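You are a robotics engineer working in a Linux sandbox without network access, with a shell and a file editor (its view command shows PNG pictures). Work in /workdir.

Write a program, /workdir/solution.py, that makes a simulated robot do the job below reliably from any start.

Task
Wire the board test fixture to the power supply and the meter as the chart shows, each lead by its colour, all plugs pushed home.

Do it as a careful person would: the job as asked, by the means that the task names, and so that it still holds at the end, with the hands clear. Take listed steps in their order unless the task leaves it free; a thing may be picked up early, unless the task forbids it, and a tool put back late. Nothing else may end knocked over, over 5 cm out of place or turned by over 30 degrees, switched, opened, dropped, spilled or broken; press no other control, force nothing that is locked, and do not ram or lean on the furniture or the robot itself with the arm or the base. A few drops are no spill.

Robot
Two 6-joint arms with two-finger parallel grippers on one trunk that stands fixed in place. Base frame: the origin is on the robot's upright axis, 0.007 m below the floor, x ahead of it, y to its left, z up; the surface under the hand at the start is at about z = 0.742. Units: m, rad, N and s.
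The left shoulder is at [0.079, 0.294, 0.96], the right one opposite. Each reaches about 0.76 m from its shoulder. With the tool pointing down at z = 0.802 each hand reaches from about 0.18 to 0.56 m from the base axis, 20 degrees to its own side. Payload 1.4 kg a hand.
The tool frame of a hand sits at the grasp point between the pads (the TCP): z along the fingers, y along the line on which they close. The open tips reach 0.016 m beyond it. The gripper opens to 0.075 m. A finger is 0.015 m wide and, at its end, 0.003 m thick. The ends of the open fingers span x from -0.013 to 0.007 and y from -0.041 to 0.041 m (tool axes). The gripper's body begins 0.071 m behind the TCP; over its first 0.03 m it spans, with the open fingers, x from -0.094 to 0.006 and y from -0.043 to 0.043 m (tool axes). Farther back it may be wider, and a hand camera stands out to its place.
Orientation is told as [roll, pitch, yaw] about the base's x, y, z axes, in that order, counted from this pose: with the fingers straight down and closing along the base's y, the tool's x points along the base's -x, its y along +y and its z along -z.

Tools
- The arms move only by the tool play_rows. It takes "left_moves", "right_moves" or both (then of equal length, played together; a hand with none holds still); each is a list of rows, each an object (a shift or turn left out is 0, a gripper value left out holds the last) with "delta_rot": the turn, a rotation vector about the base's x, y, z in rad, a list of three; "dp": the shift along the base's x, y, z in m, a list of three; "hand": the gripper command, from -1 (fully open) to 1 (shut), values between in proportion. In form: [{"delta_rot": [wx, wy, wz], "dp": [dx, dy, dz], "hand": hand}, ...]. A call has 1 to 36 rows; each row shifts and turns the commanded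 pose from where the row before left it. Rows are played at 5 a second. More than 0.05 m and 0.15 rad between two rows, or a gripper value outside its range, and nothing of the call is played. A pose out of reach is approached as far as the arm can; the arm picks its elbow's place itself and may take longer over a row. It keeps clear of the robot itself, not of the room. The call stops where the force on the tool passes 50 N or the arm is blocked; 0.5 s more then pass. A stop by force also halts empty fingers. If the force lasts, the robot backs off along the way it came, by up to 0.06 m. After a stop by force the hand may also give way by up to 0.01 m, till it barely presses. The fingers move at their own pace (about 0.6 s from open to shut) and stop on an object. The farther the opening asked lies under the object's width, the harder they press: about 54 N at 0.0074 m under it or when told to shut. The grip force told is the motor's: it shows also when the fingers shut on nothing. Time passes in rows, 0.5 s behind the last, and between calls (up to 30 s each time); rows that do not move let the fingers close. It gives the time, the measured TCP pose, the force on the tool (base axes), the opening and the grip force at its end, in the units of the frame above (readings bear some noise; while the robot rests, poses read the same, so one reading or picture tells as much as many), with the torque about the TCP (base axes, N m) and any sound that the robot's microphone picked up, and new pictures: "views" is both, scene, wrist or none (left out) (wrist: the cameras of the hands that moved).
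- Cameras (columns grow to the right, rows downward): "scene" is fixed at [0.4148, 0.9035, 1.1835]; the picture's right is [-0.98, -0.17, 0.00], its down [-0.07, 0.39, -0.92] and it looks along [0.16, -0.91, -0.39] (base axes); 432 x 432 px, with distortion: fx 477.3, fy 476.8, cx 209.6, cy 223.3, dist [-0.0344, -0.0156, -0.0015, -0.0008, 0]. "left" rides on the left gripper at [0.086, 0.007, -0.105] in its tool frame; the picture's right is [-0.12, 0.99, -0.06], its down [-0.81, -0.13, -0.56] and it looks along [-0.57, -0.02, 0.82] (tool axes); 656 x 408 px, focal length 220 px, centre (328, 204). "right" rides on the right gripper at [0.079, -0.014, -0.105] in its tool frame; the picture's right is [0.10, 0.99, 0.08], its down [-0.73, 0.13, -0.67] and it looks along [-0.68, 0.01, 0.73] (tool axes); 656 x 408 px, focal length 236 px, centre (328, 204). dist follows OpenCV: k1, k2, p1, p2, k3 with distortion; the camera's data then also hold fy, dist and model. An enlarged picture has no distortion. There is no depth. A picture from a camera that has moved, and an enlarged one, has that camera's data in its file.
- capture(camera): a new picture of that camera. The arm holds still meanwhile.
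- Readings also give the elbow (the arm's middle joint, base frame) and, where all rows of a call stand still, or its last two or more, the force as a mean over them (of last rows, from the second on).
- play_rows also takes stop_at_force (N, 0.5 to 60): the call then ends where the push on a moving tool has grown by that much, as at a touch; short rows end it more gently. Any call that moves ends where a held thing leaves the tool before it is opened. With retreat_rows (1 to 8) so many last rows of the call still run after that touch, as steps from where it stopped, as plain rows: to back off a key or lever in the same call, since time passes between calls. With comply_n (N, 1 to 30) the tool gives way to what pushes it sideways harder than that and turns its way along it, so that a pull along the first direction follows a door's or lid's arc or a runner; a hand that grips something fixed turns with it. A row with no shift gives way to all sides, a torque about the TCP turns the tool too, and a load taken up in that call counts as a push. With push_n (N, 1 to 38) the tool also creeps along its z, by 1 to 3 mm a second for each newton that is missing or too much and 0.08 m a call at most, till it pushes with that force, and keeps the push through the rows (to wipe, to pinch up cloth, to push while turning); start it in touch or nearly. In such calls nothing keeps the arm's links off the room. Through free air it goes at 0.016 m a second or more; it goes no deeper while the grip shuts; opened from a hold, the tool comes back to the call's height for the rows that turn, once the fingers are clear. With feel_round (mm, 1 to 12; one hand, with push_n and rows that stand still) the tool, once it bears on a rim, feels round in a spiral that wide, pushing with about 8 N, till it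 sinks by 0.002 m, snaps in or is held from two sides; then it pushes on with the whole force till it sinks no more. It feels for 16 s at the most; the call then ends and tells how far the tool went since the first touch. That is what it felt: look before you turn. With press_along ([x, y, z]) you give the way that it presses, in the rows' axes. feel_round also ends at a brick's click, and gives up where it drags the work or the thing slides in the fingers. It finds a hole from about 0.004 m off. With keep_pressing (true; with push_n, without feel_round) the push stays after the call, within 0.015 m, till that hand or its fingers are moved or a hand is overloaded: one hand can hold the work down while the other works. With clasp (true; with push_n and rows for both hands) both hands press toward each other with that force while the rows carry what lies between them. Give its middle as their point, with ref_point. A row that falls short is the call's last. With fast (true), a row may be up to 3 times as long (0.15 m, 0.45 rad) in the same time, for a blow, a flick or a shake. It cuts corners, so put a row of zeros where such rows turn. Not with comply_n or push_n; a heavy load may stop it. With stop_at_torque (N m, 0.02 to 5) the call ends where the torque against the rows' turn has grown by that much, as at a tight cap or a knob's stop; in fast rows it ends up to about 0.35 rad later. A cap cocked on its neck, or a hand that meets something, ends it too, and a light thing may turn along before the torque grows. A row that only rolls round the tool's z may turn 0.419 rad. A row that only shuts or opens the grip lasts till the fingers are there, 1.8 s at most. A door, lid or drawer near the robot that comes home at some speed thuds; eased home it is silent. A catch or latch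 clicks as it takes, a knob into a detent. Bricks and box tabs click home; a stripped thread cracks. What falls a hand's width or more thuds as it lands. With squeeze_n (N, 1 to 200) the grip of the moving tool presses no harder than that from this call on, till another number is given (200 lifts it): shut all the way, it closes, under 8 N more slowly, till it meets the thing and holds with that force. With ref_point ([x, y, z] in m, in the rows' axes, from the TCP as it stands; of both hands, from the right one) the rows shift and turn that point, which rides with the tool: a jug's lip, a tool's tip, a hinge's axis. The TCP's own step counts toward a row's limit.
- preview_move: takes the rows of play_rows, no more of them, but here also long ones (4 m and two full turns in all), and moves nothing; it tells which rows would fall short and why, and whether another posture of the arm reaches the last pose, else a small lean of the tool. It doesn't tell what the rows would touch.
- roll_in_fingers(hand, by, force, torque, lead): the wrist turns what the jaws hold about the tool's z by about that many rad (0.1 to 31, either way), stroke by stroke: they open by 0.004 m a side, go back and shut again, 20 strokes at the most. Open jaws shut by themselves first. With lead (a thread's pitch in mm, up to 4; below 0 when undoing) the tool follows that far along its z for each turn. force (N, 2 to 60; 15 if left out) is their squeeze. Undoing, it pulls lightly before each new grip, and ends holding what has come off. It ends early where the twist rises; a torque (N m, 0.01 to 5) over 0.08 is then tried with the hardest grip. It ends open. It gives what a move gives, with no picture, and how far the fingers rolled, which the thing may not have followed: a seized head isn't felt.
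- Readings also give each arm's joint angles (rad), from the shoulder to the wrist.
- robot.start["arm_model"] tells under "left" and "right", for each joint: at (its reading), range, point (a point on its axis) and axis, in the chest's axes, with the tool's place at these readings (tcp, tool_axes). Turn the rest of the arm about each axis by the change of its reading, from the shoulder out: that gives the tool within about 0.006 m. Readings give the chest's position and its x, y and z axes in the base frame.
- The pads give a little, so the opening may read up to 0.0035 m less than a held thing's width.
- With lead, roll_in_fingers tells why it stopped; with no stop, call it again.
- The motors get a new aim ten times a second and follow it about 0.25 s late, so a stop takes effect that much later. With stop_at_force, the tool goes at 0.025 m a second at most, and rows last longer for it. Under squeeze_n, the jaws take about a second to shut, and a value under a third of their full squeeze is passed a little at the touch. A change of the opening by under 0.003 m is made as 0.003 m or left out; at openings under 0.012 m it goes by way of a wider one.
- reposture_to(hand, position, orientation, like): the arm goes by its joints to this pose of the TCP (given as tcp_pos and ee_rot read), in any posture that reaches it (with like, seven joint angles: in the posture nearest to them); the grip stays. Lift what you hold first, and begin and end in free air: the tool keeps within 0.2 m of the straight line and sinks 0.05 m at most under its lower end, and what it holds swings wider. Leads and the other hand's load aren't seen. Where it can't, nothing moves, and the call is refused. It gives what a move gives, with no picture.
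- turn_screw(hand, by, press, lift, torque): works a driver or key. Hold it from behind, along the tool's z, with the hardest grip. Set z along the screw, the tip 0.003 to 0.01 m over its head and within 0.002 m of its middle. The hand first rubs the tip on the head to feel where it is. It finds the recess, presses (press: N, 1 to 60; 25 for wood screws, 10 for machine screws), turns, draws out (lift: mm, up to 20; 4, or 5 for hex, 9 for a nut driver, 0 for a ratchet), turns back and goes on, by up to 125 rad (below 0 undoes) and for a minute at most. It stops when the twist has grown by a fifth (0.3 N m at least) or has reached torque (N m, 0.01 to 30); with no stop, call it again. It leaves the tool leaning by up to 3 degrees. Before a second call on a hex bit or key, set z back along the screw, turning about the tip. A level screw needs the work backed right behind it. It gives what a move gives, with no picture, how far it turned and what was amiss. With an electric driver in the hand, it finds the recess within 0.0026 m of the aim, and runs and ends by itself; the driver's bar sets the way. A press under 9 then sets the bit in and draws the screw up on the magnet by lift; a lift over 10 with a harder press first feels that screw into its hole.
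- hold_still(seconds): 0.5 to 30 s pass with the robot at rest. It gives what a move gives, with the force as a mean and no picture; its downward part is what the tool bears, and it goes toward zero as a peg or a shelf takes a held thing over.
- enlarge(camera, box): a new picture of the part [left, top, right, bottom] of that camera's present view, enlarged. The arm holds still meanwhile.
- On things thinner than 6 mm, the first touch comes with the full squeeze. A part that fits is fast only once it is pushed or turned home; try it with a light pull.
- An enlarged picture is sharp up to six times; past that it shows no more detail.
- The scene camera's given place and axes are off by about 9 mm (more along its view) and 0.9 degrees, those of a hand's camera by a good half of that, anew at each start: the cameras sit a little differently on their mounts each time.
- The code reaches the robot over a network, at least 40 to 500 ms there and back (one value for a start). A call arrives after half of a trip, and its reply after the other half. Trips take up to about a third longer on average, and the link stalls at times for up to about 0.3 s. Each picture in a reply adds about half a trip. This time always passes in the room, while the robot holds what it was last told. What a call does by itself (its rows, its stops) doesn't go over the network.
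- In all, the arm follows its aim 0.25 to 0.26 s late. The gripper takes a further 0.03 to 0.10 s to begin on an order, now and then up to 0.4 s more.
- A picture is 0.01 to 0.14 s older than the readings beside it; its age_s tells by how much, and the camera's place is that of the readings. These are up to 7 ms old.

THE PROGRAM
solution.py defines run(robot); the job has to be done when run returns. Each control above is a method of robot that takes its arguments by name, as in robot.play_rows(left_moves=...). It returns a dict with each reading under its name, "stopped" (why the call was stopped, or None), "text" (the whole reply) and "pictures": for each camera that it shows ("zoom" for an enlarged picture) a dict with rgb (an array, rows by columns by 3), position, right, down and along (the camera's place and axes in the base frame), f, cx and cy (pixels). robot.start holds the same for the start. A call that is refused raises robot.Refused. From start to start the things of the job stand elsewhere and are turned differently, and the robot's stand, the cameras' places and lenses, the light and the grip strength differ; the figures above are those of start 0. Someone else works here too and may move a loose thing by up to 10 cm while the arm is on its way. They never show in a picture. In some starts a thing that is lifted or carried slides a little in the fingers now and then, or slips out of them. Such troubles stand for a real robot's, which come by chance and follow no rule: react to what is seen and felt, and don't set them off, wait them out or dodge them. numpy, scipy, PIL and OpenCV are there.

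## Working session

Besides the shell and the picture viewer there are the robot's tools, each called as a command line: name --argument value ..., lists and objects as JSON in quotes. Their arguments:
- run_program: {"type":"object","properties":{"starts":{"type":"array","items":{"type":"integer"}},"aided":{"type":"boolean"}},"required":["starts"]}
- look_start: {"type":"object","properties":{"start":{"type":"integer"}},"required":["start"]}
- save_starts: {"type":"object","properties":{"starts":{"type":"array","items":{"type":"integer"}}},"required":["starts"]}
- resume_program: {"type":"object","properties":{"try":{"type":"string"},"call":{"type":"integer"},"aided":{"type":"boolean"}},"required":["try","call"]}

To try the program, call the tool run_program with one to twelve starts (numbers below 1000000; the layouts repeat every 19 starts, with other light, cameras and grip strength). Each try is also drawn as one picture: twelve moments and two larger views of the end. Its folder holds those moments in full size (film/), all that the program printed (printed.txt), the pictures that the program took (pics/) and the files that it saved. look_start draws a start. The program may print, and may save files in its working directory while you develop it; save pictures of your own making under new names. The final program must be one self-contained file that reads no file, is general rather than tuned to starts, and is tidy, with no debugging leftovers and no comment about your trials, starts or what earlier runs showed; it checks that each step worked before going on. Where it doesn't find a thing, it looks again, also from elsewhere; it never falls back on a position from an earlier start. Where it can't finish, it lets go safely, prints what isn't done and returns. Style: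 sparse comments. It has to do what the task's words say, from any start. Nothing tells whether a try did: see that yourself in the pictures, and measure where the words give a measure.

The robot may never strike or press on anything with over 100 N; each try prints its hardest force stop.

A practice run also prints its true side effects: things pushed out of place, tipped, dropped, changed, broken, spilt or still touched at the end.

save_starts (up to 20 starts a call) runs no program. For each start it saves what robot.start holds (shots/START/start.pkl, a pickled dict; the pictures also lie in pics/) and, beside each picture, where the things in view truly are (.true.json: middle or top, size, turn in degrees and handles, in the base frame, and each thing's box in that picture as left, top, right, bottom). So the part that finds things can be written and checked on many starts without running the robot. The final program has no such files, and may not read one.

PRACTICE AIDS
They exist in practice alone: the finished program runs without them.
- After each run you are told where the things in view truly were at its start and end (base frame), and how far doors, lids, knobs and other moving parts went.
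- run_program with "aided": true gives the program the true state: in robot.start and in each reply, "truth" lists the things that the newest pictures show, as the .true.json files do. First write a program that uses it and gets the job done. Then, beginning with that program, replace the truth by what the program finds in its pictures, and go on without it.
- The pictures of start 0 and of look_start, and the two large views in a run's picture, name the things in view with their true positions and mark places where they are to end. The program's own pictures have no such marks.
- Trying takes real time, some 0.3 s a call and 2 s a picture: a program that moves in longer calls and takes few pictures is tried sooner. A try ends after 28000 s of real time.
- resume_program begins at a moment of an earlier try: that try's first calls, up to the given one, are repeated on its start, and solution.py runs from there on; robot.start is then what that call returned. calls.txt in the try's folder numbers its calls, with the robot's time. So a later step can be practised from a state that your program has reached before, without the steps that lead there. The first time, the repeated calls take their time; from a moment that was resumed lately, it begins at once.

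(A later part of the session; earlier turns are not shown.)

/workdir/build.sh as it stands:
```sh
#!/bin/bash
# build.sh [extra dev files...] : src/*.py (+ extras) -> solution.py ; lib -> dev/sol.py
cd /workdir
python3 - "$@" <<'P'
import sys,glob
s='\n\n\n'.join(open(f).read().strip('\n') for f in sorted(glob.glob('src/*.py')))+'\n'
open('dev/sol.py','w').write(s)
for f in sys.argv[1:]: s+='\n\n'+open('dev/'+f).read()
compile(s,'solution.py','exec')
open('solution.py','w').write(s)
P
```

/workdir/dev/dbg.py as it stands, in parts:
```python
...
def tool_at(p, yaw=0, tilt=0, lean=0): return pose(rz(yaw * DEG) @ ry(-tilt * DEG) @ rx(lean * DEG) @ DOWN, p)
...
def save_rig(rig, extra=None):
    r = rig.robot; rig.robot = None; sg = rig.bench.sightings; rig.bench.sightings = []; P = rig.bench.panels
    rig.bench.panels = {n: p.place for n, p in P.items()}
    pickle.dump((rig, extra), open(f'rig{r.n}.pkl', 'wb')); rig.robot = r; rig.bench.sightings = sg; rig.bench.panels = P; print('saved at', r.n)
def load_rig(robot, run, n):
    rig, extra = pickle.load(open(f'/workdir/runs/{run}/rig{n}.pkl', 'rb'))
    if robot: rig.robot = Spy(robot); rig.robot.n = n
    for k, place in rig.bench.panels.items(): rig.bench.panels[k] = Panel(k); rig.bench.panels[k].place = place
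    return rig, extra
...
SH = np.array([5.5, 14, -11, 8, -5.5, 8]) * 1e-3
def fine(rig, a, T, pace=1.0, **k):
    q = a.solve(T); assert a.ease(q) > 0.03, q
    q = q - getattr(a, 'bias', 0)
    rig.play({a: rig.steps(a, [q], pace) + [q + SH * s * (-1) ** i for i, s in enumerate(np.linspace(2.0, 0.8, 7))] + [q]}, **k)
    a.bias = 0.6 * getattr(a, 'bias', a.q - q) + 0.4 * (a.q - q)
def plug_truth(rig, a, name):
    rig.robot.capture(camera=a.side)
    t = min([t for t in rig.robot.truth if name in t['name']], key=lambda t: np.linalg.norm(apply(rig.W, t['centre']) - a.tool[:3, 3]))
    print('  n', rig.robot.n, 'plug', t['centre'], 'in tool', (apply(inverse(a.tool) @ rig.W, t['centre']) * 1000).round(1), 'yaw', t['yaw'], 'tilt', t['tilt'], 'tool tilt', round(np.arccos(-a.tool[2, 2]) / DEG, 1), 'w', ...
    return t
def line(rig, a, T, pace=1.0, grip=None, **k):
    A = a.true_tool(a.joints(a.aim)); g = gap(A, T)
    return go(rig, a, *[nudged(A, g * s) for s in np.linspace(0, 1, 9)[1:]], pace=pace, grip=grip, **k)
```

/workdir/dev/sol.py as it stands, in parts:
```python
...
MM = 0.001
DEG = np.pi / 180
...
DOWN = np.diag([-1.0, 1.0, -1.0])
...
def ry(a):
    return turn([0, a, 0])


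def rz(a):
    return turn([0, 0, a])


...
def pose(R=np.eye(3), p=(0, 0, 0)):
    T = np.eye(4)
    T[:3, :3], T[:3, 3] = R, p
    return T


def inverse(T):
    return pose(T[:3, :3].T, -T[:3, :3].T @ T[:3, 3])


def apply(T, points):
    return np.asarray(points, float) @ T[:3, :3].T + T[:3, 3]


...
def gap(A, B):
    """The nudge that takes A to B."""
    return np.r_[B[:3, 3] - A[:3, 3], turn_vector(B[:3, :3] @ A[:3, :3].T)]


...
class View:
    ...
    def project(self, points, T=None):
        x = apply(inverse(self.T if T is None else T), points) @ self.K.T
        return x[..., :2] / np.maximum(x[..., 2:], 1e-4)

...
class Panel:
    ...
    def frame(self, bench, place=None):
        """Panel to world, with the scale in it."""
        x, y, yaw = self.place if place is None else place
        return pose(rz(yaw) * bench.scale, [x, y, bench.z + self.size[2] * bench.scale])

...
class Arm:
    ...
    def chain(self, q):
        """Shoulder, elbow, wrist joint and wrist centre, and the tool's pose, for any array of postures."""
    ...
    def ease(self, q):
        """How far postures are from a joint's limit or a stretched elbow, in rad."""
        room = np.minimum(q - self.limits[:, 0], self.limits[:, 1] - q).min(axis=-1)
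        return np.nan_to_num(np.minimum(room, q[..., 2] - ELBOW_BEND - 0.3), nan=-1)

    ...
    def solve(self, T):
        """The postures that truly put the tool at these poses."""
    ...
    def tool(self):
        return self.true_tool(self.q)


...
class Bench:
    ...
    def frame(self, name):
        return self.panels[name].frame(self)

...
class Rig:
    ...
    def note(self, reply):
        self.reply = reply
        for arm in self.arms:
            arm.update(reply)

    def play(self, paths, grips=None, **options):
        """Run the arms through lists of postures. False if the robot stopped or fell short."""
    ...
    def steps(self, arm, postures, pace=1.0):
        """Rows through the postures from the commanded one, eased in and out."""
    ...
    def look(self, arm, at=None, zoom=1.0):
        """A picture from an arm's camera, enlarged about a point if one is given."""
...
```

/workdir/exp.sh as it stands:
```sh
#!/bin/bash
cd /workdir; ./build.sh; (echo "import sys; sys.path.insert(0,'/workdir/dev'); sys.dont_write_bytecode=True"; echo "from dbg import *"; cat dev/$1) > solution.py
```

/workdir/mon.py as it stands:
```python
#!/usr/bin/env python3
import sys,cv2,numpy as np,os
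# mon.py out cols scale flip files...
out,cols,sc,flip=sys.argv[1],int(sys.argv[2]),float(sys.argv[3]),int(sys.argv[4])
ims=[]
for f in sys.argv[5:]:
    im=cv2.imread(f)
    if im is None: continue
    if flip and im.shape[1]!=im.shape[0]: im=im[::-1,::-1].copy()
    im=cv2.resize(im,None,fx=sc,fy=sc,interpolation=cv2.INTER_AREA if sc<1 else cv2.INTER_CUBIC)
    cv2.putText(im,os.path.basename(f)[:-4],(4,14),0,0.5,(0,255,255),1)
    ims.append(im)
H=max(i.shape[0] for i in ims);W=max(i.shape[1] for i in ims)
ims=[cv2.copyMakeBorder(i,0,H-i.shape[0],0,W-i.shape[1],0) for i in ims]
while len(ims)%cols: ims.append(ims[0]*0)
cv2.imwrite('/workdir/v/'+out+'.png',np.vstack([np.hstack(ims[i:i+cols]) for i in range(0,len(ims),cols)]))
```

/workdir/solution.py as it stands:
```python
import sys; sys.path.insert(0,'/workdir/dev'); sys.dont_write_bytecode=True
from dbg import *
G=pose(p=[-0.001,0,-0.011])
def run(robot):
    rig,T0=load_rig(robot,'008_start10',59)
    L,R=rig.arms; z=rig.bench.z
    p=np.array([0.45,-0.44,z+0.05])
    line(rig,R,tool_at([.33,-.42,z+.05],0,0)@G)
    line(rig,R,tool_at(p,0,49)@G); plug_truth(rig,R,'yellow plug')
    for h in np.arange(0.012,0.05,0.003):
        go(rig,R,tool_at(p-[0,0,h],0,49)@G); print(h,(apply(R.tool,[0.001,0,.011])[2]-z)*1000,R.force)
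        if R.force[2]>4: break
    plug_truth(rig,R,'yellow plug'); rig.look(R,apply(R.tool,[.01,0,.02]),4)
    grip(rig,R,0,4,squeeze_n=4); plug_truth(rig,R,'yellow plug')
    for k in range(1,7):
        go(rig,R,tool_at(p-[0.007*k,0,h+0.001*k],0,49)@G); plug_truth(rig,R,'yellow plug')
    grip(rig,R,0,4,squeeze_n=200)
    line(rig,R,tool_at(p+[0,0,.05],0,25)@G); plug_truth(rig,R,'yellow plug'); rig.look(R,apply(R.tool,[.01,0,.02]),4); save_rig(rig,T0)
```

View /workdir/start0/pics/000_scene.png

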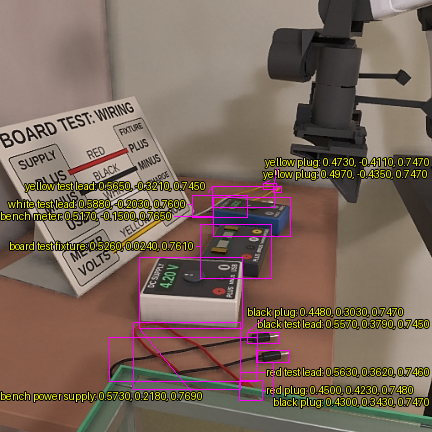

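```bash
cd /workdir && tail -5 runs/009_start10/calls.txt; head -3 runs/009_start10/calls.txt; ls runs/009_start10/pics | tail -8; cat dev/t7.py; python3 -c "
import json
print(json.dumps(json.load(open('shots/10/pics/000_right.true.json')),indent=0)[:3000].replace('\n',' '))"
```

```text
84 92.7 s capture
85 94.1 s play_rows
86 96.1 s play_rows
87 96.2 s capture
88 96.3 s enlarge
1 1.3 s play_rows
2 2.5 s play_rows
3 2.6 s capture
097_right.json
097_right.png
100_right.json
100_right.png
103_right.json
103_right.png
104_zoom.json
104_zoom.png
from dbg import *
import sys; sys.path.insert(0,'/workdir')
import os; os.chdir('..'); import lay
rig,_=load_rig(None,'008_start10',59); G=pose(p=[-0.001,0,-0.011])
for a in rig.arms: a.errors=ERROR_MEAN
def rng_(ok,al): return f'{al[ok].min():3d}..{al[ok].max():3d}' if ok.any() else '   --   '
al=np.arange(-50,71,5)
for s in range(19):
    T=lay.things(s); o=[]
    for n,lab,arms in(('supply','PLUS',[0]),('supply','USB',[0,1]),('fixture','MINUS',[0]),('fixture','CHARGE',[0,1]),('fixture','PROBE',[1]),('meter','VOLTS',[1])):
        t=thing(T,n); P=rig.bench.panels[n]; p=np.r_[t['centre'][:2],t['foot_top_z'][0]+P.size[2]+0.02]+rz(t['yaw']*DEG)@P.sockets[lab]
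        for i in arms:
            a=rig.arms[i]; yaws=[t['yaw'],t['yaw']+180] if lab in SLOTS else range(-180,180,15)
            if lab in SLOTS: yaws=[yaws[i]]
            ok=a.ease(a.solve(np.array([[tool_at(p,y,x)@G for y in yaws] for x in al]))).max(1)>0.05
            o.append(f'{lab[:3]}{a.side[0]} '+rng_(ok&((al>=0)|(lab in SLOTS)),al))
    o2=[]
    for t in sorted(T,key=lambda t:t['name']):
        if 'plug' in t['name']:
            a=rig.arms[t['name'][0] in 'wy']; ok=a.ease(a.solve(np.array([tool_at(t['centre'],t['yaw']-90,x)@G for x in al])))>0.05
            o2.append(str(al[ok].min()) if ok.any() and al[ok].min()>0 else '.' if ok.any() else 'X')
    print(f'{s:2d}',' '.join(o),'|',*o2)
{ "time_s": 0.0, "things": [ { "name": "red test lead", "centre": [ 0.335, 0.491, 0.726 ], "corners": [ [ 0.421, 0.52, 0.724 ], [ 0.231, 0.508, 0.731 ], [ 0.235, 0.424, 0.731 ], [ 0.428, 0.489, 0.729 ] ], "top_z": 0.731, "box": [ 588, 149, 656, 231 ] }, { "name": "red plug", "centre": [ 0.215, 0.41, 0.731 ], "size": [ 0.011, 0.011, 0.051 ], "yaw": 125.0, "tilt": 90, "foot_top_z": [ 0.725, 0.736 ] }, { "name": "black test lead", "centre": [ 0.442, 0.354, 0.728 ], "corners": [ [ 0.516, 0.4, 0.727 ], [ 0.307, 0.369, 0.731 ], [ 0.377, 0.309, 0.731 ], [ 0.494, 0.314, 0.727 ] ], "top_z": 0.731, "box": [ 494, 171, 596, 255 ] }, { "name": "black plug", "centre": [ 0.354, 0.314, 0.731 ], "size": [ 0.011, 0.011, 0.051 ], "yaw": 79.0, "tilt": 90, "foot_top_z": [ 0.725, 0.736 ] }, { "name": "black plug", "centre": [ 0.284, 0.366, 0.731 ], "size": [ 0.011, 0.011, 0.051 ], "yaw": 97.0, "tilt": 90, "foot_top_z": [ 0.725, 0.736 ], "box": [ 593, 142, 622, 172 ] }, { "name": "white test lead", "centre": [ 0.431, -0.331, 0.728 ], "corners": [ [ 0.334, -0.276, 0.729 ], [ 0.324, -0.315, 0.73 ],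 [ 0.51, -0.379, 0.727 ], [ 0.521, -0.344, 0.727 ] ], "top_z": 0.731, "box": [ 145, 102, 196, 213 ] }, { "name": "white plug", "centre": [ 0.304, -0.31, 0.73 ], "size": [ 0.016, 0.009, 0.046 ], "yaw": 77.0, "tilt": 90, "foot_top_z": [ 0.725, 0.734 ], "box": [ 153, 62, 171, 103 ] }, { "name": "white plug", "centre": [ 0.315, -0.269, 0.729 ], "size": [ 0.013, 0.008, 0.043 ], "yaw": 70.0, "tilt": 90, "foot_top_z": [ 0.725, 0.733 ], "box": [ 191, 82, 206, 116 ] }, { "name": "yellow test lead", "centre": [ 0.424, -0.383, 0.729 ], "corners": [ [ 0.514, -0.372, 0.731 ], [ 0.317, -0.357, 0.731 ], [ 0.315, -0.401, 0.731 ], [ 0.51, -0.405, 0.73 ] ], "top_z": 0.731, "box": [ 83, 81, 159, 210 ] }, { "name": "yellow plug", "centre": [ 0.292, -0.4, 0.731 ], "size": [ 0.011, 0.011, 0.051 ], "yaw": 87.0, "tilt": 90, "foot_top_z": [ 0.725, 0.736 ], "box": [ 64, 30, 90, 81 ] }, { "name": "yellow plug", "centre": [ 0.294, -0.356, 0.731 ], "size": [ 0.011, 0.011, 0.051 ], "yaw": 87.0, "tilt": 90, "foot_top_z": [ 0.725, 0.736 ], "box": [ 109, 41, 130, 90 ] }, { "name": "bench power supply", "centre": [ 0.316, 0.198, 0.753 ], "size": [ 0.14, 0.16, 0.056 ], "yaw": -91.0, "tilt": 0, "foot_top_z": [ 0.725, 0.781 ], "box": [ 442, 96, 615, 219 ] }, { "name": "bench meter", "centre": [ 0.291, -0.16, 0.749 ], "size": [ 0.1, 0.165, 0.048 ], "yaw": -86.0, "tilt": 0, "foot_top_z": [ 0.725, 0.773 ], "box": [ 225, 5, 328, 168 ] }, { "name": "board test fixture", "centre": [ 0.333, 0.011, 0.744 ], "size": [ 0.176, 0.116, 0.038 ], "yaw": -95.0, "tilt": 0, "foot_top_z": [ 0.725, 0.763 ], "box": [ 328, 91, 473, 199 ] }, { "name": "wiring chart", "centre": [ 0.644, -0.043, 0.855 ], "size": [ 0.411, 0.188, 0.259 ], "yaw": -88.0, "tilt": 0, "foot_top_z": [ 0.725, 0.985 ], "box": [ 225, 232, 441, 408 ] } ] }
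```

```bash
cd /workdir && cat > dev/e4.py <<'E'
def run(robot):
    rig,T0=load_rig(robot,'009_start10',88)
    L,R=rig.arms; b=rig.bench
    al=53*DEG; hold=pose(ry(al),np.array([2.5,0,15])*MM+ry(al)@[0,0,.0255])
    S=apply(b.frame('meter'),b.panels['meter'].sockets['VOLTS'])
    at=lambda h,yaw,d=(0,0): pose(rz(yaw*DEG)@DOWN,S+[d[0],d[1],h])@inverse(hold)
    print(S,[(y,round(float(R.ease(R.solve(at(0,y)))),2),R.chain(R.solve(at(0,y)))[0][3].round(2)) for y in range(0,180,15)])
    yaw=100
    line(rig,R,tool_at([.36,-.3,.88],40,35))
    line(rig,R,at(0.04,yaw)); fine(rig,R,at(0.008,yaw))
    rig.look(R,S,5); rig.look(R)
    go(rig,L,tool_at([.3,.1,.93],-90,45))
    go(rig,L,tool_at(S+[0.03,.07,.09],-110,50))
    v=rig.look(L,S+[0,0,.02],6); rig.look(L)
    print(v.project(S),v.project(apply(R.tool@hold,[0,0,0])))
    plug_truth(rig,R,'yellow plug')
    save_rig(rig,T0)
E
./exp.sh e4.py
```

```text
(no output)
```

resume_program --try "009_start10" --call 88 --aided true

```text
start 10: the program ran to its end; ended at 110 s after 10 calls; force stops 0; side effects: tr yellow lead a is still touched; picture: runs/010_start10/film.png
truly, at the start (base frame, m): red test lead middle [0.335, 0.491, 0.726]; red plug middle [0.215, 0.41, 0.731], turned 125.0 degrees; black test lead middle [0.442, 0.354, 0.728]; black plug middle [0.354, 0.314, 0.731], turned 79.0 degrees; black plug middle [0.284, 0.366, 0.731], turned 97.0 degrees; white test lead middle [0.431, -0.331, 0.728]; white plug middle [0.304, -0.31, 0.73], turned 77.0 degrees; white plug middle [0.315, -0.269, 0.729], turned 70.0 degrees; yellow test lead middle [0.424, -0.383, 0.729]; yellow plug middle [0.292, -0.4, 0.731], turned 87.0 degrees; yellow plug middle [0.294, -0.356, 0.731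], turned 87.0 degrees; bench power supply middle [0.316, 0.198, 0.753], turned -91.0 degrees; bench meter middle [0.291, -0.16, 0.749], turned -86.0 degrees; board test fixture middle [0.333, 0.011, 0.744], turned -95.0 degrees; wiring chart middle [0.644, -0.043, 0.855], turned -88.0 degrees
truly, at the end (base frame, m): black plug middle [0.354, 0.314, 0.731], turned 79.0 degrees; black plug middle [0.284, 0.366, 0.731], turned 97.0 degrees; white test lead middle [0.433, -0.321, 0.728]; white plug middle [0.303, -0.308, 0.731], turned 84.0 degrees; yellow test lead middle [0.33, -0.19, 0.769]; yellow plug middle [0.237, -0.141, 0.802], turned -171.0 degrees; yellow plug middle [0.298, -0.358, 0.731], turned -68.0 degrees; bench meter middle [0.291, -0.16, 0.749], turned -86.0 degrees; board test fixture middle [0.333, 0.011, 0.744], turned -95.0 degrees; bench power supply middle [0.316, 0.198, 0.753], turned -91.0 degrees; wiring chart middle [0.644, -0.043, 0.855], turned -88.0 degrees
[ 0.2462 -0.1407  0.77  ] [(0, 0.17, array([ 0.13, -0.14,  0.94])), (15, 0.0, array([ 0.13, -0.17,  0.94])), (30, -0.1, array([ 0.15, -0.2 ,  0.94])), (45, -0.11, array([ 0.16, -0.22,  0.94])), (60, -0.04, array([ 0.19, -0.24,  0.94])), (75, 0.1, array([ 0.22, -0.26,  0.94])), (90, 0.3, array([ 0.25, -0.26,  0.94])), (105, 0.47, array([ 0.28, -0.26,  0.94])), (120, 0.09, array([ 0.3 , -0.24,  0.94])), (135, -0.2, array([ 0.33, -0.22,  0.94])), (150, -0.41, array([ 0.35, -0.2 ,  0.94])), (165, -0.58, array([ 0.36, -0.17,  0.94]))]
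[323.0372  73.4027] [325.1911 120.7427]
  n 98 plug [0.237, -0.141, 0.802] in tool [-0.6  0.6 15.6] yaw -171.0 tilt 0 tool tilt 52.4 w 0.0099 F [-0.7 -0.2 -0.6] 57.2
saved at 98
```

```bash
cd /workdir && ls runs/010_start10/pics | tail -12; ./mon.py a 2 1 1 $(ls runs/010_start10/pics/*.png | tail -5 | head -4)
```

```text
106_zoom.json
106_zoom.png
111_zoom.json
111_zoom.png
112_right.json
112_right.png
116_zoom.json
116_zoom.png
117_left.json
117_left.png
118_right.json
118_right.png
```

View /workdir/v/a.png

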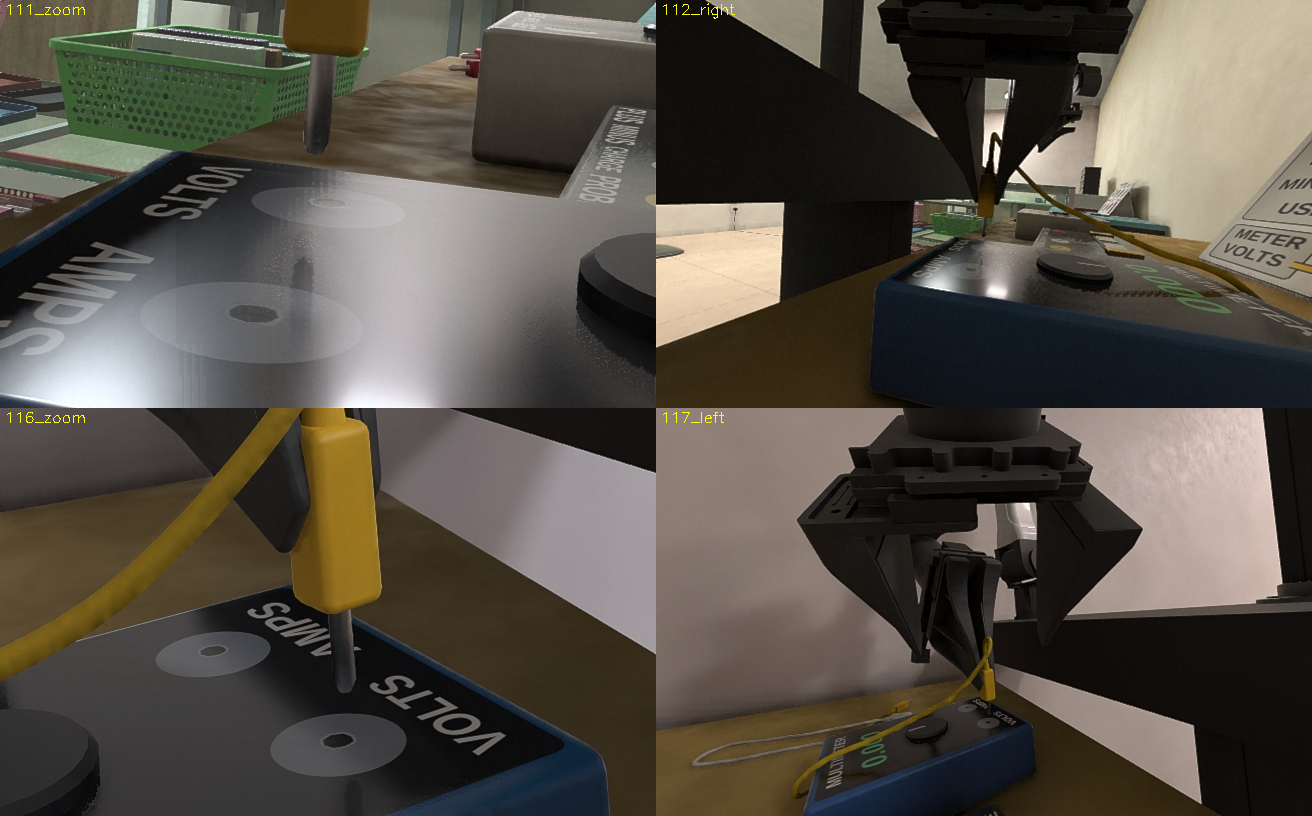

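```bash
cd /workdir && cat > dev/e5.py <<'E'
def run(robot):
    rig,T0=load_rig(robot,'010_start10',98)
    L,R=rig.arms; b=rig.bench
    al=53*DEG; hold=pose(ry(al),np.array([2.5,0,15])*MM+ry(al)@[0,0,.0255])
    S=apply(b.frame('meter'),b.panels['meter'].sockets['VOLTS'])+[.0016,.0003,0]
    at=lambda h,d=(0,0): pose(rz(100*DEG)@DOWN,S+[d[0],d[1],h])@inverse(hold)
    tip=lambda: (((R.tool@hold)[:3,3]-S)*1000).round(1)
    for dx in (6,4,3,2,1,0):
        fine(rig,R,at(0.007,(dx*MM,0))); print('dx',dx,tip())
        for h in (2,-1,-4,-7):
            rig.play({R:[R.solve(at(h*MM,(dx*MM,0)))-R.bias]*2}); print('  ',h,tip(),R.force)
        rig.look(L,S+[0,0,.015],6)
        if tip()[2]<-3: break
    for h in range(-10,-50,-3):
        rig.play({R:[R.solve(at(h*MM,(dx*MM,0)))-R.bias]*2}); print('  ',h,tip(),R.force,rig.reply['right_wrist_torque'])
        if h%9==8: rig.look(L,S+[0,0,.015],6)
        if R.force[2]>30: break
    rig.look(L,S+[0,0,.015],6); rig.look(R,S,4)
    plug_truth(rig,R,'yellow plug')
    for h in range(h,10,4):
        rig.play({R:[R.solve(at(h*MM,(0,0)))-R.bias]*2}); print('  ',h,tip(),R.force,rig.reply['right_wrist_torque'])
    rig.look(L,S+[0,0,.015],6)
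    plug_truth(rig,R,'yellow plug')
E
./exp.sh e5.py
```

```text
(no output)
```

resume_program --try "010_start10" --call 98 --aided true

```text
start 10: the program ran to its end; ended at 178 s after 75 calls; force stops 0; side effects: tr yellow lead a is still touched; picture: runs/011_start10/film.png
truly, at the start (base frame, m): red test lead middle [0.335, 0.491, 0.726]; red plug middle [0.215, 0.41, 0.731], turned 125.0 degrees; black test lead middle [0.442, 0.354, 0.728]; black plug middle [0.354, 0.314, 0.731], turned 79.0 degrees; black plug middle [0.284, 0.366, 0.731], turned 97.0 degrees; white test lead middle [0.431, -0.331, 0.728]; white plug middle [0.304, -0.31, 0.73], turned 77.0 degrees; white plug middle [0.315, -0.269, 0.729], turned 70.0 degrees; yellow test lead middle [0.424, -0.383, 0.729]; yellow plug middle [0.292, -0.4, 0.731], turned 87.0 degrees; yellow plug middle [0.294, -0.356, 0.731], turned 87.0 degrees; bench power supply middle [0.316, 0.198, 0.753], turned -91.0 degrees; bench meter middle [0.291, -0.16, 0.749], turned -86.0 degrees; board test fixture middle [0.333, 0.011, 0.744], turned -95.0 degrees; wiring chart middle [0.644, -0.043, 0.855], turned -88.0 degrees
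truly, at the end (base frame, m): red test lead middle [0.335, 0.491, 0.726]; red plug middle [0.215, 0.41, 0.731], turned 125.0 degrees; red plug middle [0.212, 0.493, 0.731], turned 129.0 degrees; black test lead middle [0.442, 0.354, 0.728]; black plug middle [0.354, 0.314, 0.731], turned 79.0 degrees; black plug middle [0.284, 0.366, 0.731], turned 97.0 degrees; white test lead middle [0.433, -0.321, 0.728]; yellow test lead middle [0.332, -0.185, 0.765]; yellow plug middle [0.237, -0.142, 0.806], turned -170.0 degrees; yellow plug middle [0.3, -0.359, 0.731], turned -65.0 degrees; bench meter middle [0.291, -0.16, 0.749], turned -86.0 degrees; board test fixture middle [0.333, 0.011, 0.744], turned -95.0 degrees; bench power supply middle [0.316, 0.198, 0.753], turned -91.0 degrees; wiring chart middle [0.644, -0.043, 0.855], turned -88.0 degrees
4 -1.1  0.8]
   -4 [ 2.9  0.3 -0.9] [-0.5 -1.7  3.2]
   -7 [ 2.9  0.7 -1. ] [-0.9 -1.3  4.4]
dx 1 [0.4 0.7 7.3]
   2 [2.5 0.6 4.4] [-1.1 -0.1  0.6]
   -1 [2.8 0.6 2.3] [ 0.7 -1.2  0.6]
   -4 [ 3.8  0.6 -0.4] [0.  0.7 1.1]
   -7 [ 3.7  0.8 -0.8] [-1.1 -2.5  5.7]
dx 0 [1.5 0.7 7.9]
   2 [ 0.2 -0.1  4.7] [-1.1  0.8  0.4]
   -1 [ 0.8 -0.2  2.2] [ 0.2 -0.2 -0.5]
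   -4 [ 1.9  0.3 -0.9] [ 0.2 -0.3  1.3]
   -7 [ 1.8  0.7 -0.9] [-0.9 -1.5  5.3]
   -10 [ 2.3  2.1 -1.1] [-1.  -3.4  7.5] [-0.1, 0.01, 0.03]
   -13 [ 2.8  3.1 -1.2] [-1.3 -4.5 10.5] [-0.11, 0.01, 0.03]
   -16 [ 2.7  3.1 -1.3] [-2.  -7.1 14.3] [-0.13, -0.01, 0.03]
   -19 [ 2.7  3.2 -1.5] [ -2.2 -10.3  19. ] [-0.11, -0.03, 0.06]
   -22 [ 2.7  3.1 -1.7] [ -2.4 -11.9  22.1] [-0.19, -0.02, 0.08]
   -25 [ 2.4  5.6 -2.4] [ -1.  -13.3  22.8] [-0.23, -0.06, 0.13]
   -28 [ 2.   9.4 -2.9] [ -0.2 -12.1  22.2] [-0.2, -0.05, 0.13]
   -31 [ 1.6 12.  -3.2] [ -1.3 -11.   23.1] [-0.25, -0.02, 0.07]
   -34 [ 1.  17.2 -4.7] [-1.4 -8.  20.7] [-0.22, -0.06, 0.03]
   -37 [ 0.8 19.8 -5.7] [-1.6 -7.8 22.1] [-0.23, -0.08, 0.04]
   -40 [ 0.6 22.4 -6.7] [-1.1 -6.1 21.3] [-0.22, -0.05, 0.03]
   -43 [ 0.3 24.6 -7.6] [-1.5 -5.2 20.4] [-0.22, -0.02, 0.03]
   -46 [-0.4 27.3 -8.9] [-0.9 -5.9 21.8] [-0.25, 0.0, -0.01]
   -49 [-0.5 29.1 -9.8] [-2.  -3.7 21.8] [-0.26, -0.05, -0.02]
  n 156 plug [0.241, -0.121, 0.791] in tool [-2.4  1.7  8.1] yaw -171.0 tilt 32 tool tilt 64.7 w 0.0099 F [-2.  -3.7 21.8] 56.9
   -49 [-0.5 29.1 -9.8] [-1.92 -3.49 21.23] [-0.26, 0.0, -0.05]
   -45 [-0.5 29.1 -9.8] [-2.5 -2.6 16.1] [-0.05, -0.05, -0.04]
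   -41 [ -0.6  29.  -10.1] [-0.4 -0.4 11.5] [-0.03, -0.03, -0.03]
   -37 [ -0.   28.1 -10.3] [0.1 0.9 9.2] [0.05, 0.02, -0.01]
   -33 [  0.7  25.8 -11. ] [0.1 2.6 5.3] [0.08, -0.03, -0.01]
   -29 [  1.3  22.1 -11.4] [0.4 2.  5.4] [0.03, -0.11, -0.02]
   -25 [  2.2  18.3 -11.7] [0.5 2.2 2.5] [0.03, 0.01, -0.01]
   -21 [  2.   13.2 -11.8] [-1.2  2.7  1.8] [0.01, 0.01, 0.02]
   -17 [  1.9  10.4 -11.9] [0.7 2.6 1.7] [-0.01, 0.04, -0.02]
   -13 [ -0.9   4.9 -12.1] [ 0.1  0.6 -0.6] [-0.03, 0.01, -0.01]
   -9 [-4.1  2.9 -9. ] [ 1.   0.9 -1.2] [0.06, -0.01, 0.02]
   -5 [-4.   3.1 -6. ] [ 0.   0.4 -0.7] [0.08, -0.01, -0.01]
   -1 [-3.8  3.  -2.3] [-0.2  0.3 -1.5] [0.05, -0.01, -0.03]
   3 [-3.5  3.   2.8] [-0.4  0.3 -2.8] [0.09, -0.02, 0.01]
   7 [-3.7  3.   6.2] [ 0.8  0.2 -1.6] [0.02, 0.0, -0.01]
  n 173 plug [0.237, -0.142, 0.806] in tool [0.  1.3 8.5] yaw -170.0 tilt 43 tool tilt 54.0 w 0.0099 F [ 0.8  0.2 -1.6] 57.2
```

```bash
cd /workdir && head -32 runs/011_start10/printed.txt; ./mon.py a 3 0.66 1 $(ls runs/011_start10/pics/*zoom.png | tail -14)
```

```text
dx 6 [ 6.  -1.6  6.3]
   2 [ 8.1 -1.3  3.9] [-0.1 -0.6  0.7]
   -1 [10.1 -0.2  1.3] [-0.7 -1.1  1.3]
   -4 [ 9.6 -0.8 -0.9] [-0.2  0.1  2. ]
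   -7 [ 9.6 -0.6 -1. ] [-1.3 -1.9  4. ]
dx 4 [ 5.1 -1.4  6.5]
   2 [7.2 0.  5.2] [ 0.1 -0.1  1.8]
   -1 [6.8 0.1 1.8] [ 0.7 -0.6  1.8]
   -4 [ 6.3  0.1 -1. ] [-0.6 -0.8  1.6]
   -7 [ 6.4 -0.1 -1. ] [-1.6 -2.1  5.3]
dx 3 [ 1.4 -0.8  6.8]
   2 [5.5 0.7 5.8] [-0.3 -0.1  2.5]
   -1 [5.9 0.6 2.6] [0.5 0.1 1.4]
   -4 [ 5.5  0.4 -1.1] [ 0.6 -1.5  2.6]
   -7 [ 5.5  0.5 -1. ] [-1.  -2.5  5.2]
dx 2 [ 0.9 -0.2  6.4]
   2 [ 1.3 -0.   3.1] [ 0.   0.3 -0.1]
   -1 [2.2 0.  0.7] [-0.4 -1.1  0.8]
   -4 [ 2.9  0.3 -0.9] [-0.5 -1.7  3.2]
   -7 [ 2.9  0.7 -1. ] [-0.9 -1.3  4.4]
dx 1 [0.4 0.7 7.3]
   2 [2.5 0.6 4.4] [-1.1 -0.1  0.6]
   -1 [2.8 0.6 2.3] [ 0.7 -1.2  0.6]
   -4 [ 3.8  0.6 -0.4] [0.  0.7 1.1]
   -7 [ 3.7  0.8 -0.8] [-1.1 -2.5  5.7]
dx 0 [1.5 0.7 7.9]
   2 [ 0.2 -0.1  4.7] [-1.1  0.8  0.4]
   -1 [ 0.8 -0.2  2.2] [ 0.2 -0.2 -0.5]
   -4 [ 1.9  0.3 -0.9] [ 0.2 -0.3  1.3]
   -7 [ 1.8  0.7 -0.9] [-0.9 -1.5  5.3]
   -10 [ 2.3  2.1 -1.1] [-1.  -3.4  7.5] [-0.1, 0.01, 0.03]
   -13 [ 2.8  3.1 -1.2] [-1.3 -4.5 10.5] [-0.11, 0.01, 0.03]
```

View /workdir/v/a.png

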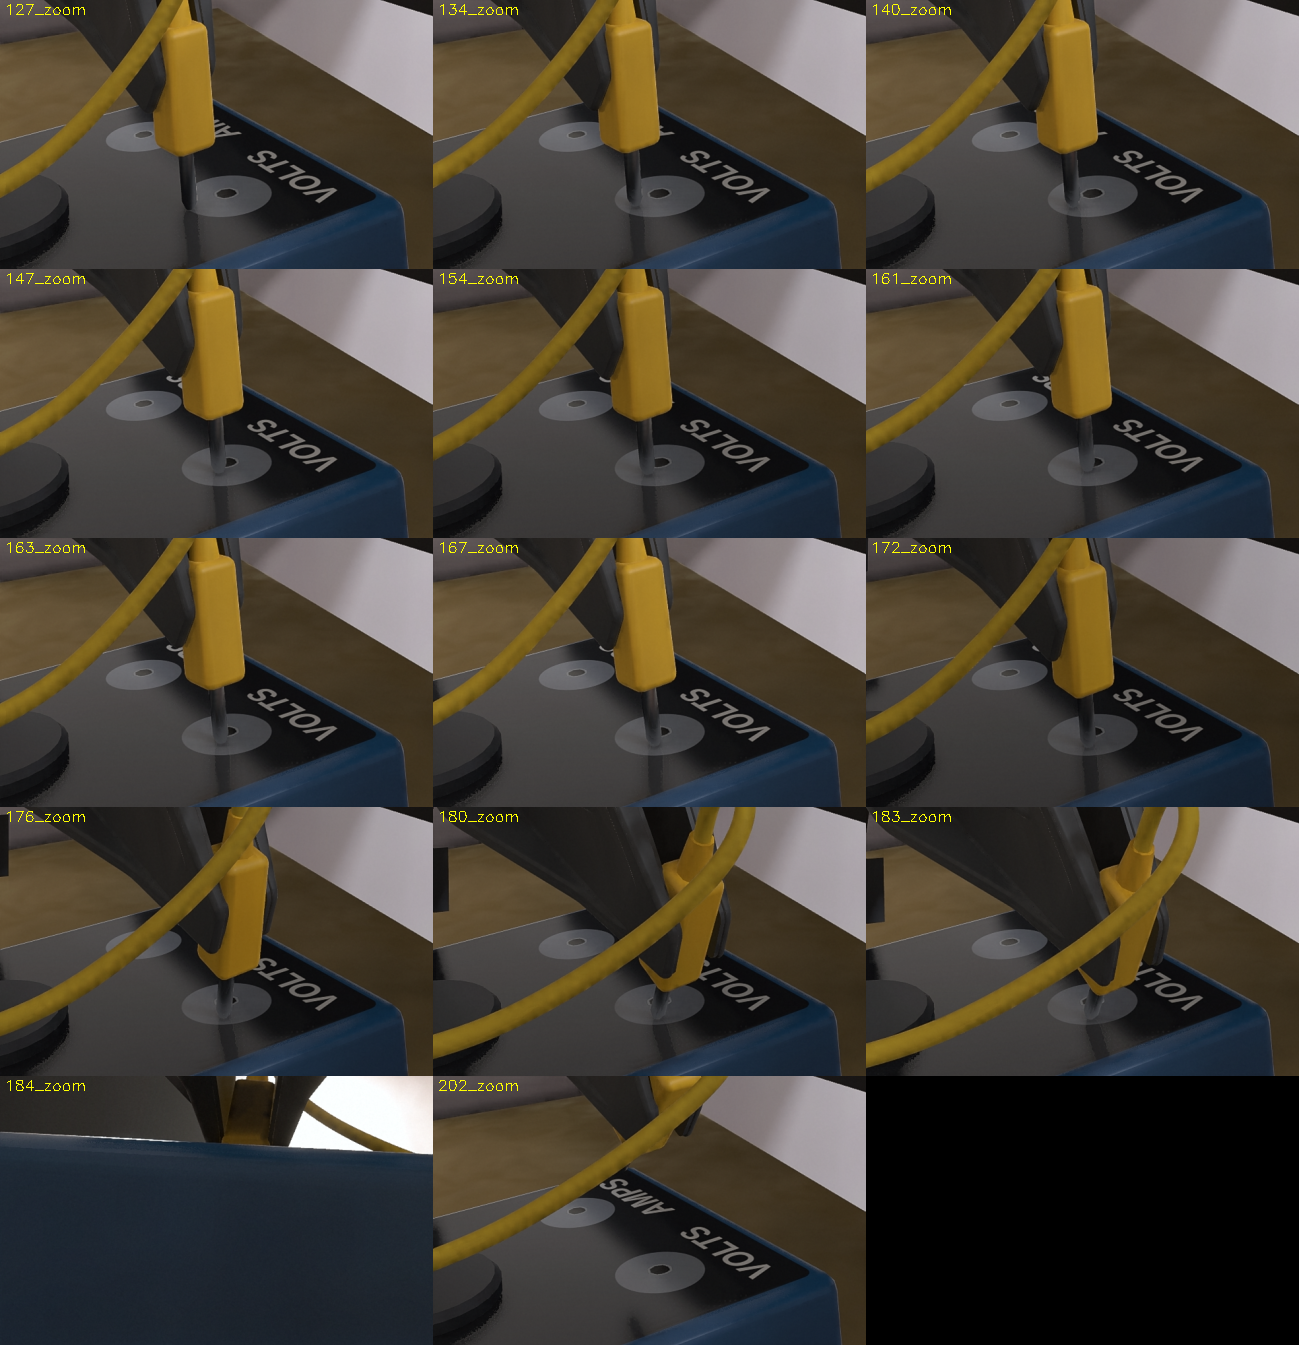

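```bash
cd /workdir && cat >> dev/dbg.py <<'E'
def jac(a, q, tip=np.eye(4)):
    T = a.chain(q)[1] @ tip
    return np.array([gap(T, a.chain(q + d)[1] @ tip) / 1e-5 for d in np.eye(6) * 1e-5]).T
E
cat > dev/e5.py <<'E'
def run(robot):
    rig,T0=load_rig(robot,'010_start10',98)
    L,R=rig.arms; b=rig.bench
    al=53*DEG; hold=pose(ry(al),np.array([2.5,0,15])*MM+ry(al)@[0,0,.0255])
    S=apply(b.frame('meter'),b.panels['meter'].sockets['VOLTS'])+[.0014,.0003,0]
    at=lambda h,d=(0,0): pose(rz(100*DEG)@DOWN,S+[d[0],d[1],h])@inverse(hold)
    tip=lambda: (((R.tool@hold)[:3,3]-S)*1000).round(1)
    for i in range(3):
        fine(rig,R,at(0.002)); print(tip())
    rig.look(L,S+[0,0,.015],6); rig.look(R,S,6)
    q0=R.q.copy(); J=jac(R,q0,hold); H=abs(SH)
    K=np.array([80,80,80,10,10,10.])
    dq=np.linalg.solve(J,[0,0,-.003,0,0,0]); print(dq)
    log=[]
    for f in (0,2,4,6,8,10,12,14,16,18,20):
        aim=q0-R.bias+dq+0.7*H*np.clip(dq/0.003,-1,1)+J.T@[0,0,-f,0,0,0]/K
        rig.play({R:[aim]*5}); W=np.r_[R.force,rig.reply['right_wrist_torque']]
        print(f,tip(),W,((aim-R.q)*1000).round(1),-jac(R,R.q).T@W)
        if f%4==0: rig.look(L,S+[0,0,.015],6)
    plug_truth(rig,R,'yellow plug')
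    print(rig.reply['text'])
E
./exp.sh e5.py
```

```text
(no output)
```

resume_program --try "010_start10" --call 98 --aided true

```text
start 10: the program ran to its end; ended at 135 s after 23 calls; force stops 0; side effects: tr yellow lead a is still touched; picture: runs/012_start10/film.png
truly, at the start (base frame, m): red test lead middle [0.335, 0.491, 0.726]; red plug middle [0.215, 0.41, 0.731], turned 125.0 degrees; black test lead middle [0.442, 0.354, 0.728]; black plug middle [0.354, 0.314, 0.731], turned 79.0 degrees; black plug middle [0.284, 0.366, 0.731], turned 97.0 degrees; white test lead middle [0.431, -0.331, 0.728]; white plug middle [0.304, -0.31, 0.73], turned 77.0 degrees; white plug middle [0.315, -0.269, 0.729], turned 70.0 degrees; yellow test lead middle [0.424, -0.383, 0.729]; yellow plug middle [0.292, -0.4, 0.731], turned 87.0 degrees; yellow plug middle [0.294, -0.356, 0.731], turned 87.0 degrees; bench power supply middle [0.316, 0.198, 0.753], turned -91.0 degrees; bench meter middle [0.291, -0.16, 0.749], turned -86.0 degrees; board test fixture middle [0.333, 0.011, 0.744], turned -95.0 degrees; wiring chart middle [0.644, -0.043, 0.855], turned -88.0 degrees
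truly, at the end (base frame, m): black plug middle [0.354, 0.314, 0.731], turned 79.0 degrees; black plug middle [0.284, 0.366, 0.731], turned 97.0 degrees; white test lead middle [0.433, -0.321, 0.729]; white plug middle [0.303, -0.308, 0.731], turned 84.0 degrees; yellow test lead middle [0.331, -0.189, 0.764]; yellow plug middle [0.239, -0.14, 0.786], turned -169.0 degrees; yellow plug middle [0.299, -0.359, 0.731], turned -65.0 degrees; bench meter middle [0.291, -0.16, 0.749], turned -86.0 degrees; board test fixture middle [0.333, 0.011, 0.744], turned -95.0 degrees; bench power supply middle [0.316, 0.198, 0.753], turned -91.0 degrees; wiring chart middle [0.644, -0.043, 0.855], turned -88.0 degrees
  0.0448  0.1896 -0.0296]
2 [-1.1 -2.4 -2. ] [-0.5   0.17  1.39  0.05  0.02 -0.02] [  6.5   7.3   9.8 -16.2  11.2   6.9] [-0.0822  0.1731 -0.0124 -0.1171  0.2352 -0.0465]
4 [ 0.1 -2.9 -3.6] [-0.08  2.24  1.89  0.03  0.02 -0.01] [ 7.1  7.3 10.3 -5.3 31.1  7.4] [-0.4029  0.3925  0.3939  0.0494  0.5335 -0.0157]
6 [ 0.3 -3.7 -4.8] [-0.92  2.25  2.54  0.1   0.02 -0.02] [ 8.4 10.4  9.5  0.1 51.6  9.3] [-0.5145  0.3932  0.1477 -0.1137  0.6932 -0.0493]
8 [ 0.  -3.5 -5.9] [ 0.12  1.2   3.03  0.15 -0.03  0.  ] [ 4.6 12.4 11.1  5.1 71.8  5.7] [-0.1975  0.6748  0.6146  0.1158  0.6144  0.0471]
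10 [ 0.2 -4.4 -6. ] [-0.47  1.98  4.26  0.19  0.01  0.01] [ 7.2 17.8 14.1  1.5 93.2  5.2] [-0.4313  0.799   0.5671 -0.0145  0.9094  0.0023]
12 [ 0.7 -4.6 -7.5] [-0.51  2.96  5.47  0.21 -0.01  0.  ] [  6.7  16.   18.2   3.6 113.9  10. ] [-0.6034  1.0725  0.8114  0.0341  1.1825  0.0151]
14 [ 0.4 -4.6 -9.3] [0.18 2.8  6.04 0.27 0.   0.01] [  3.8  16.1  17.3  14.6 134.    4.9] [-0.4859  1.2882  1.1592  0.1757  1.26    0.0504]
16 [  0.6  -5.3 -10.1] [-1.07  3.94  7.28  0.24 -0.02  0.  ] [  0.6  18.4  23.6   8.8 149.9   9.9] [-0.8577  1.371   0.9181 -0.028   1.5376  0.0048]
18 [  0.8  -5.4 -10.5] [-0.42  3.23  7.96  0.32  0.01  0.05] [  1.1  22.   25.7  10.5 173.    8.3] [-0.6886  1.5648  1.2     0.0608  1.5768  0.0477]
20 [  0.9  -5.5 -11. ] [-0.11  2.81 10.34  0.34 -0.06  0.06] [ -1.7  27.   28.8  10.9 192.1   5.2] [-0.5797  2.1187  1.6852  0.1731  1.754   0.1133]
  n 121 plug [0.239, -0.14, 0.786] in tool [-3.4  1.1 17.5] yaw -169.0 tilt 1 tool tilt 51.0 w 0.0099 F [-0.11  2.81 10.34] 57.0
t: 135.0
left_tcp_pos: [0.265, -0.0758, 0.8674]
left_ee_rot: [0.007, -0.883, -1.888]
left_wrist_force: [-1.0, 1.6, 0.5]
left_mean force: [-0.97, 1.49, 0.49]
left_wrist_torque: [0.05, -0.01, -0.02]
left_gripper_width: 0.0749
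left_grip_force: 0.1
left_joint angles: [0.871, 0.365, 0.0, 2.025, 0.178, 0.857, -0.796]
left_elbow: [0.133, 0.2132, 1.2069]
right_tcp_pos: [0.2394, -0.1584, 0.7935]
right_ee_rot: [0.133, -0.881, 1.611]
right_wrist_force: [-0.1, 3.0, 8.4]
right_mean force: [-0.11, 2.81, 10.34]
right_wrist_torque: [0.34, -0.06, 0.06]
right_gripper_width: 0.0099
right_grip_force: 57.0
right_joint angles: [0.208, 0.206, 0.0, 2.606, 0.333, 0.682, -1.466]
right_elbow: [0.132, -0.2851, 1.2178]
right joints allow a turn about the tool's z of: [0.873, -0.524]
chest position: [-0.0, 0.0, 0.9601]
chest axes: [[1.0, 0.0, 0.0001], [0.0, 1.0, -0.0001], [-0.0001, 0.0001, 1.0]]
head pan, tilt: [0.155, 1.117]
```

```bash
cd /workdir && head -8 runs/012_start10/printed.txt; ./mon.py a 3 0.66 1 $(ls runs/012_start10/pics/*zoom.png | tail -8)
```

```text
[-1.5 -1.9  1.3]
[ 0.5 -0.7  1.6]
[ 0.3 -0.4  2.2]
[ 0.      0.0129  0.0035 -0.0164 -0.      0.    ]
0 [-0.9 -1.6 -0.8] [ 0.26  0.68  1.23 -0.03  0.02 -0.03] [  6.    2.3  12.3 -23.1  -8.5   8.8] [-0.0539  0.2616  0.3034  0.0448  0.1896 -0.0296]
2 [-1.1 -2.4 -2. ] [-0.5   0.17  1.39  0.05  0.02 -0.02] [  6.5   7.3   9.8 -16.2  11.2   6.9] [-0.0822  0.1731 -0.0124 -0.1171  0.2352 -0.0465]
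4 [ 0.1 -2.9 -3.6] [-0.08  2.24  1.89  0.03  0.02 -0.01] [ 7.1  7.3 10.3 -5.3 31.1  7.4] [-0.4029  0.3925  0.3939  0.0494  0.5335 -0.0157]
6 [ 0.3 -3.7 -4.8] [-0.92  2.25  2.54  0.1   0.02 -0.02] [ 8.4 10.4  9.5  0.1 51.6  9.3] [-0.5145  0.3932  0.1477 -0.1137  0.6932 -0.0493]
```

View /workdir/v/a.png

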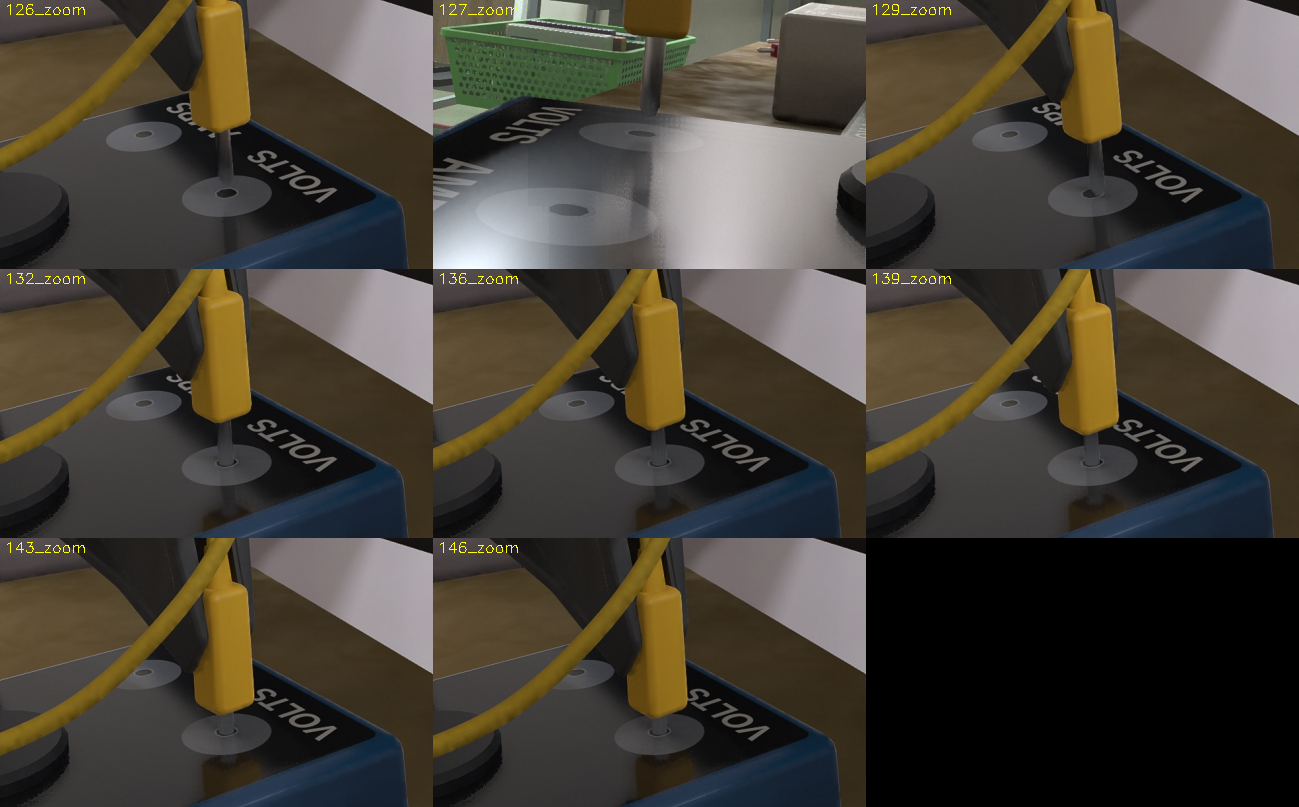

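```bash
cd /workdir && cat > dev/e5.py <<'E'
def run(robot):
    rig,T0=load_rig(robot,'010_start10',98)
    L,R=rig.arms; b=rig.bench
    al=53*DEG; hold=pose(ry(al),np.array([2.5,0,15])*MM+ry(al)@[0,0,.0255])
    S=apply(b.frame('meter'),b.panels['meter'].sockets['VOLTS'])+[.0014,-.0017,0]
    at=lambda h,d=(0,0): pose(rz(100*DEG)@DOWN,S+[d[0],d[1],h])@inverse(hold)
    tip=lambda: (((R.tool@hold)[:3,3]-S)*1000).round(1)
    for i in range(2):
        fine(rig,R,at(0.002)); print(tip())
    H=abs(SH); K=np.array([80,80,80,10,10,10.])
    def push(f,lead):
        q=R.solve(at(tip()[2]*MM-lead)); J=jac(R,q,hold)
        aim=q-R.bias+J.T@[0,0,-f,0,0,0]/K
        rig.play({R:rig.steps(R,[aim])+[aim]*4}); W=np.r_[R.force,rig.reply['right_wrist_torque']]
        print(f,tip(),W,(gap(at(0),R.tool)[3:]/DEG).round(1))
    for f in range(0,26,2):
        push(f,.003)
        if f%4==0 and f>7: rig.look(L,S+[0,0,.015],6)
    plug_truth(rig,R,'yellow plug'); rig.look(R,S,6)
    push(10,0);push(0,0); rig.look(L,S+[0,0,.015],6); plug_truth(rig,R,'yellow plug')
    for f in range(0,-26,-2):
        push(f,0)
        if tip()[2]>0: break
    for d in ((3,0),(0,3),(-2,-2)):
        fine(rig,R,at(0.004,np.array(d)*MM)); print(tip()); rig.look(L,S+[0,0,.015],6)
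        rig.note(rig.robot.play_rows(right_moves=[{}]*5,push_n=18,feel_round=5,press_along=[0,0,-1]))
        print(rig.reply['t'],tip(),R.force,(gap(at(0),R.tool)[3:]/DEG).round(1)); rig.look(L,S+[0,0,.015],6);  plug_truth(rig,R,'yellow plug')
        break
E
./exp.sh e5.py
```

```text
(no output)
```

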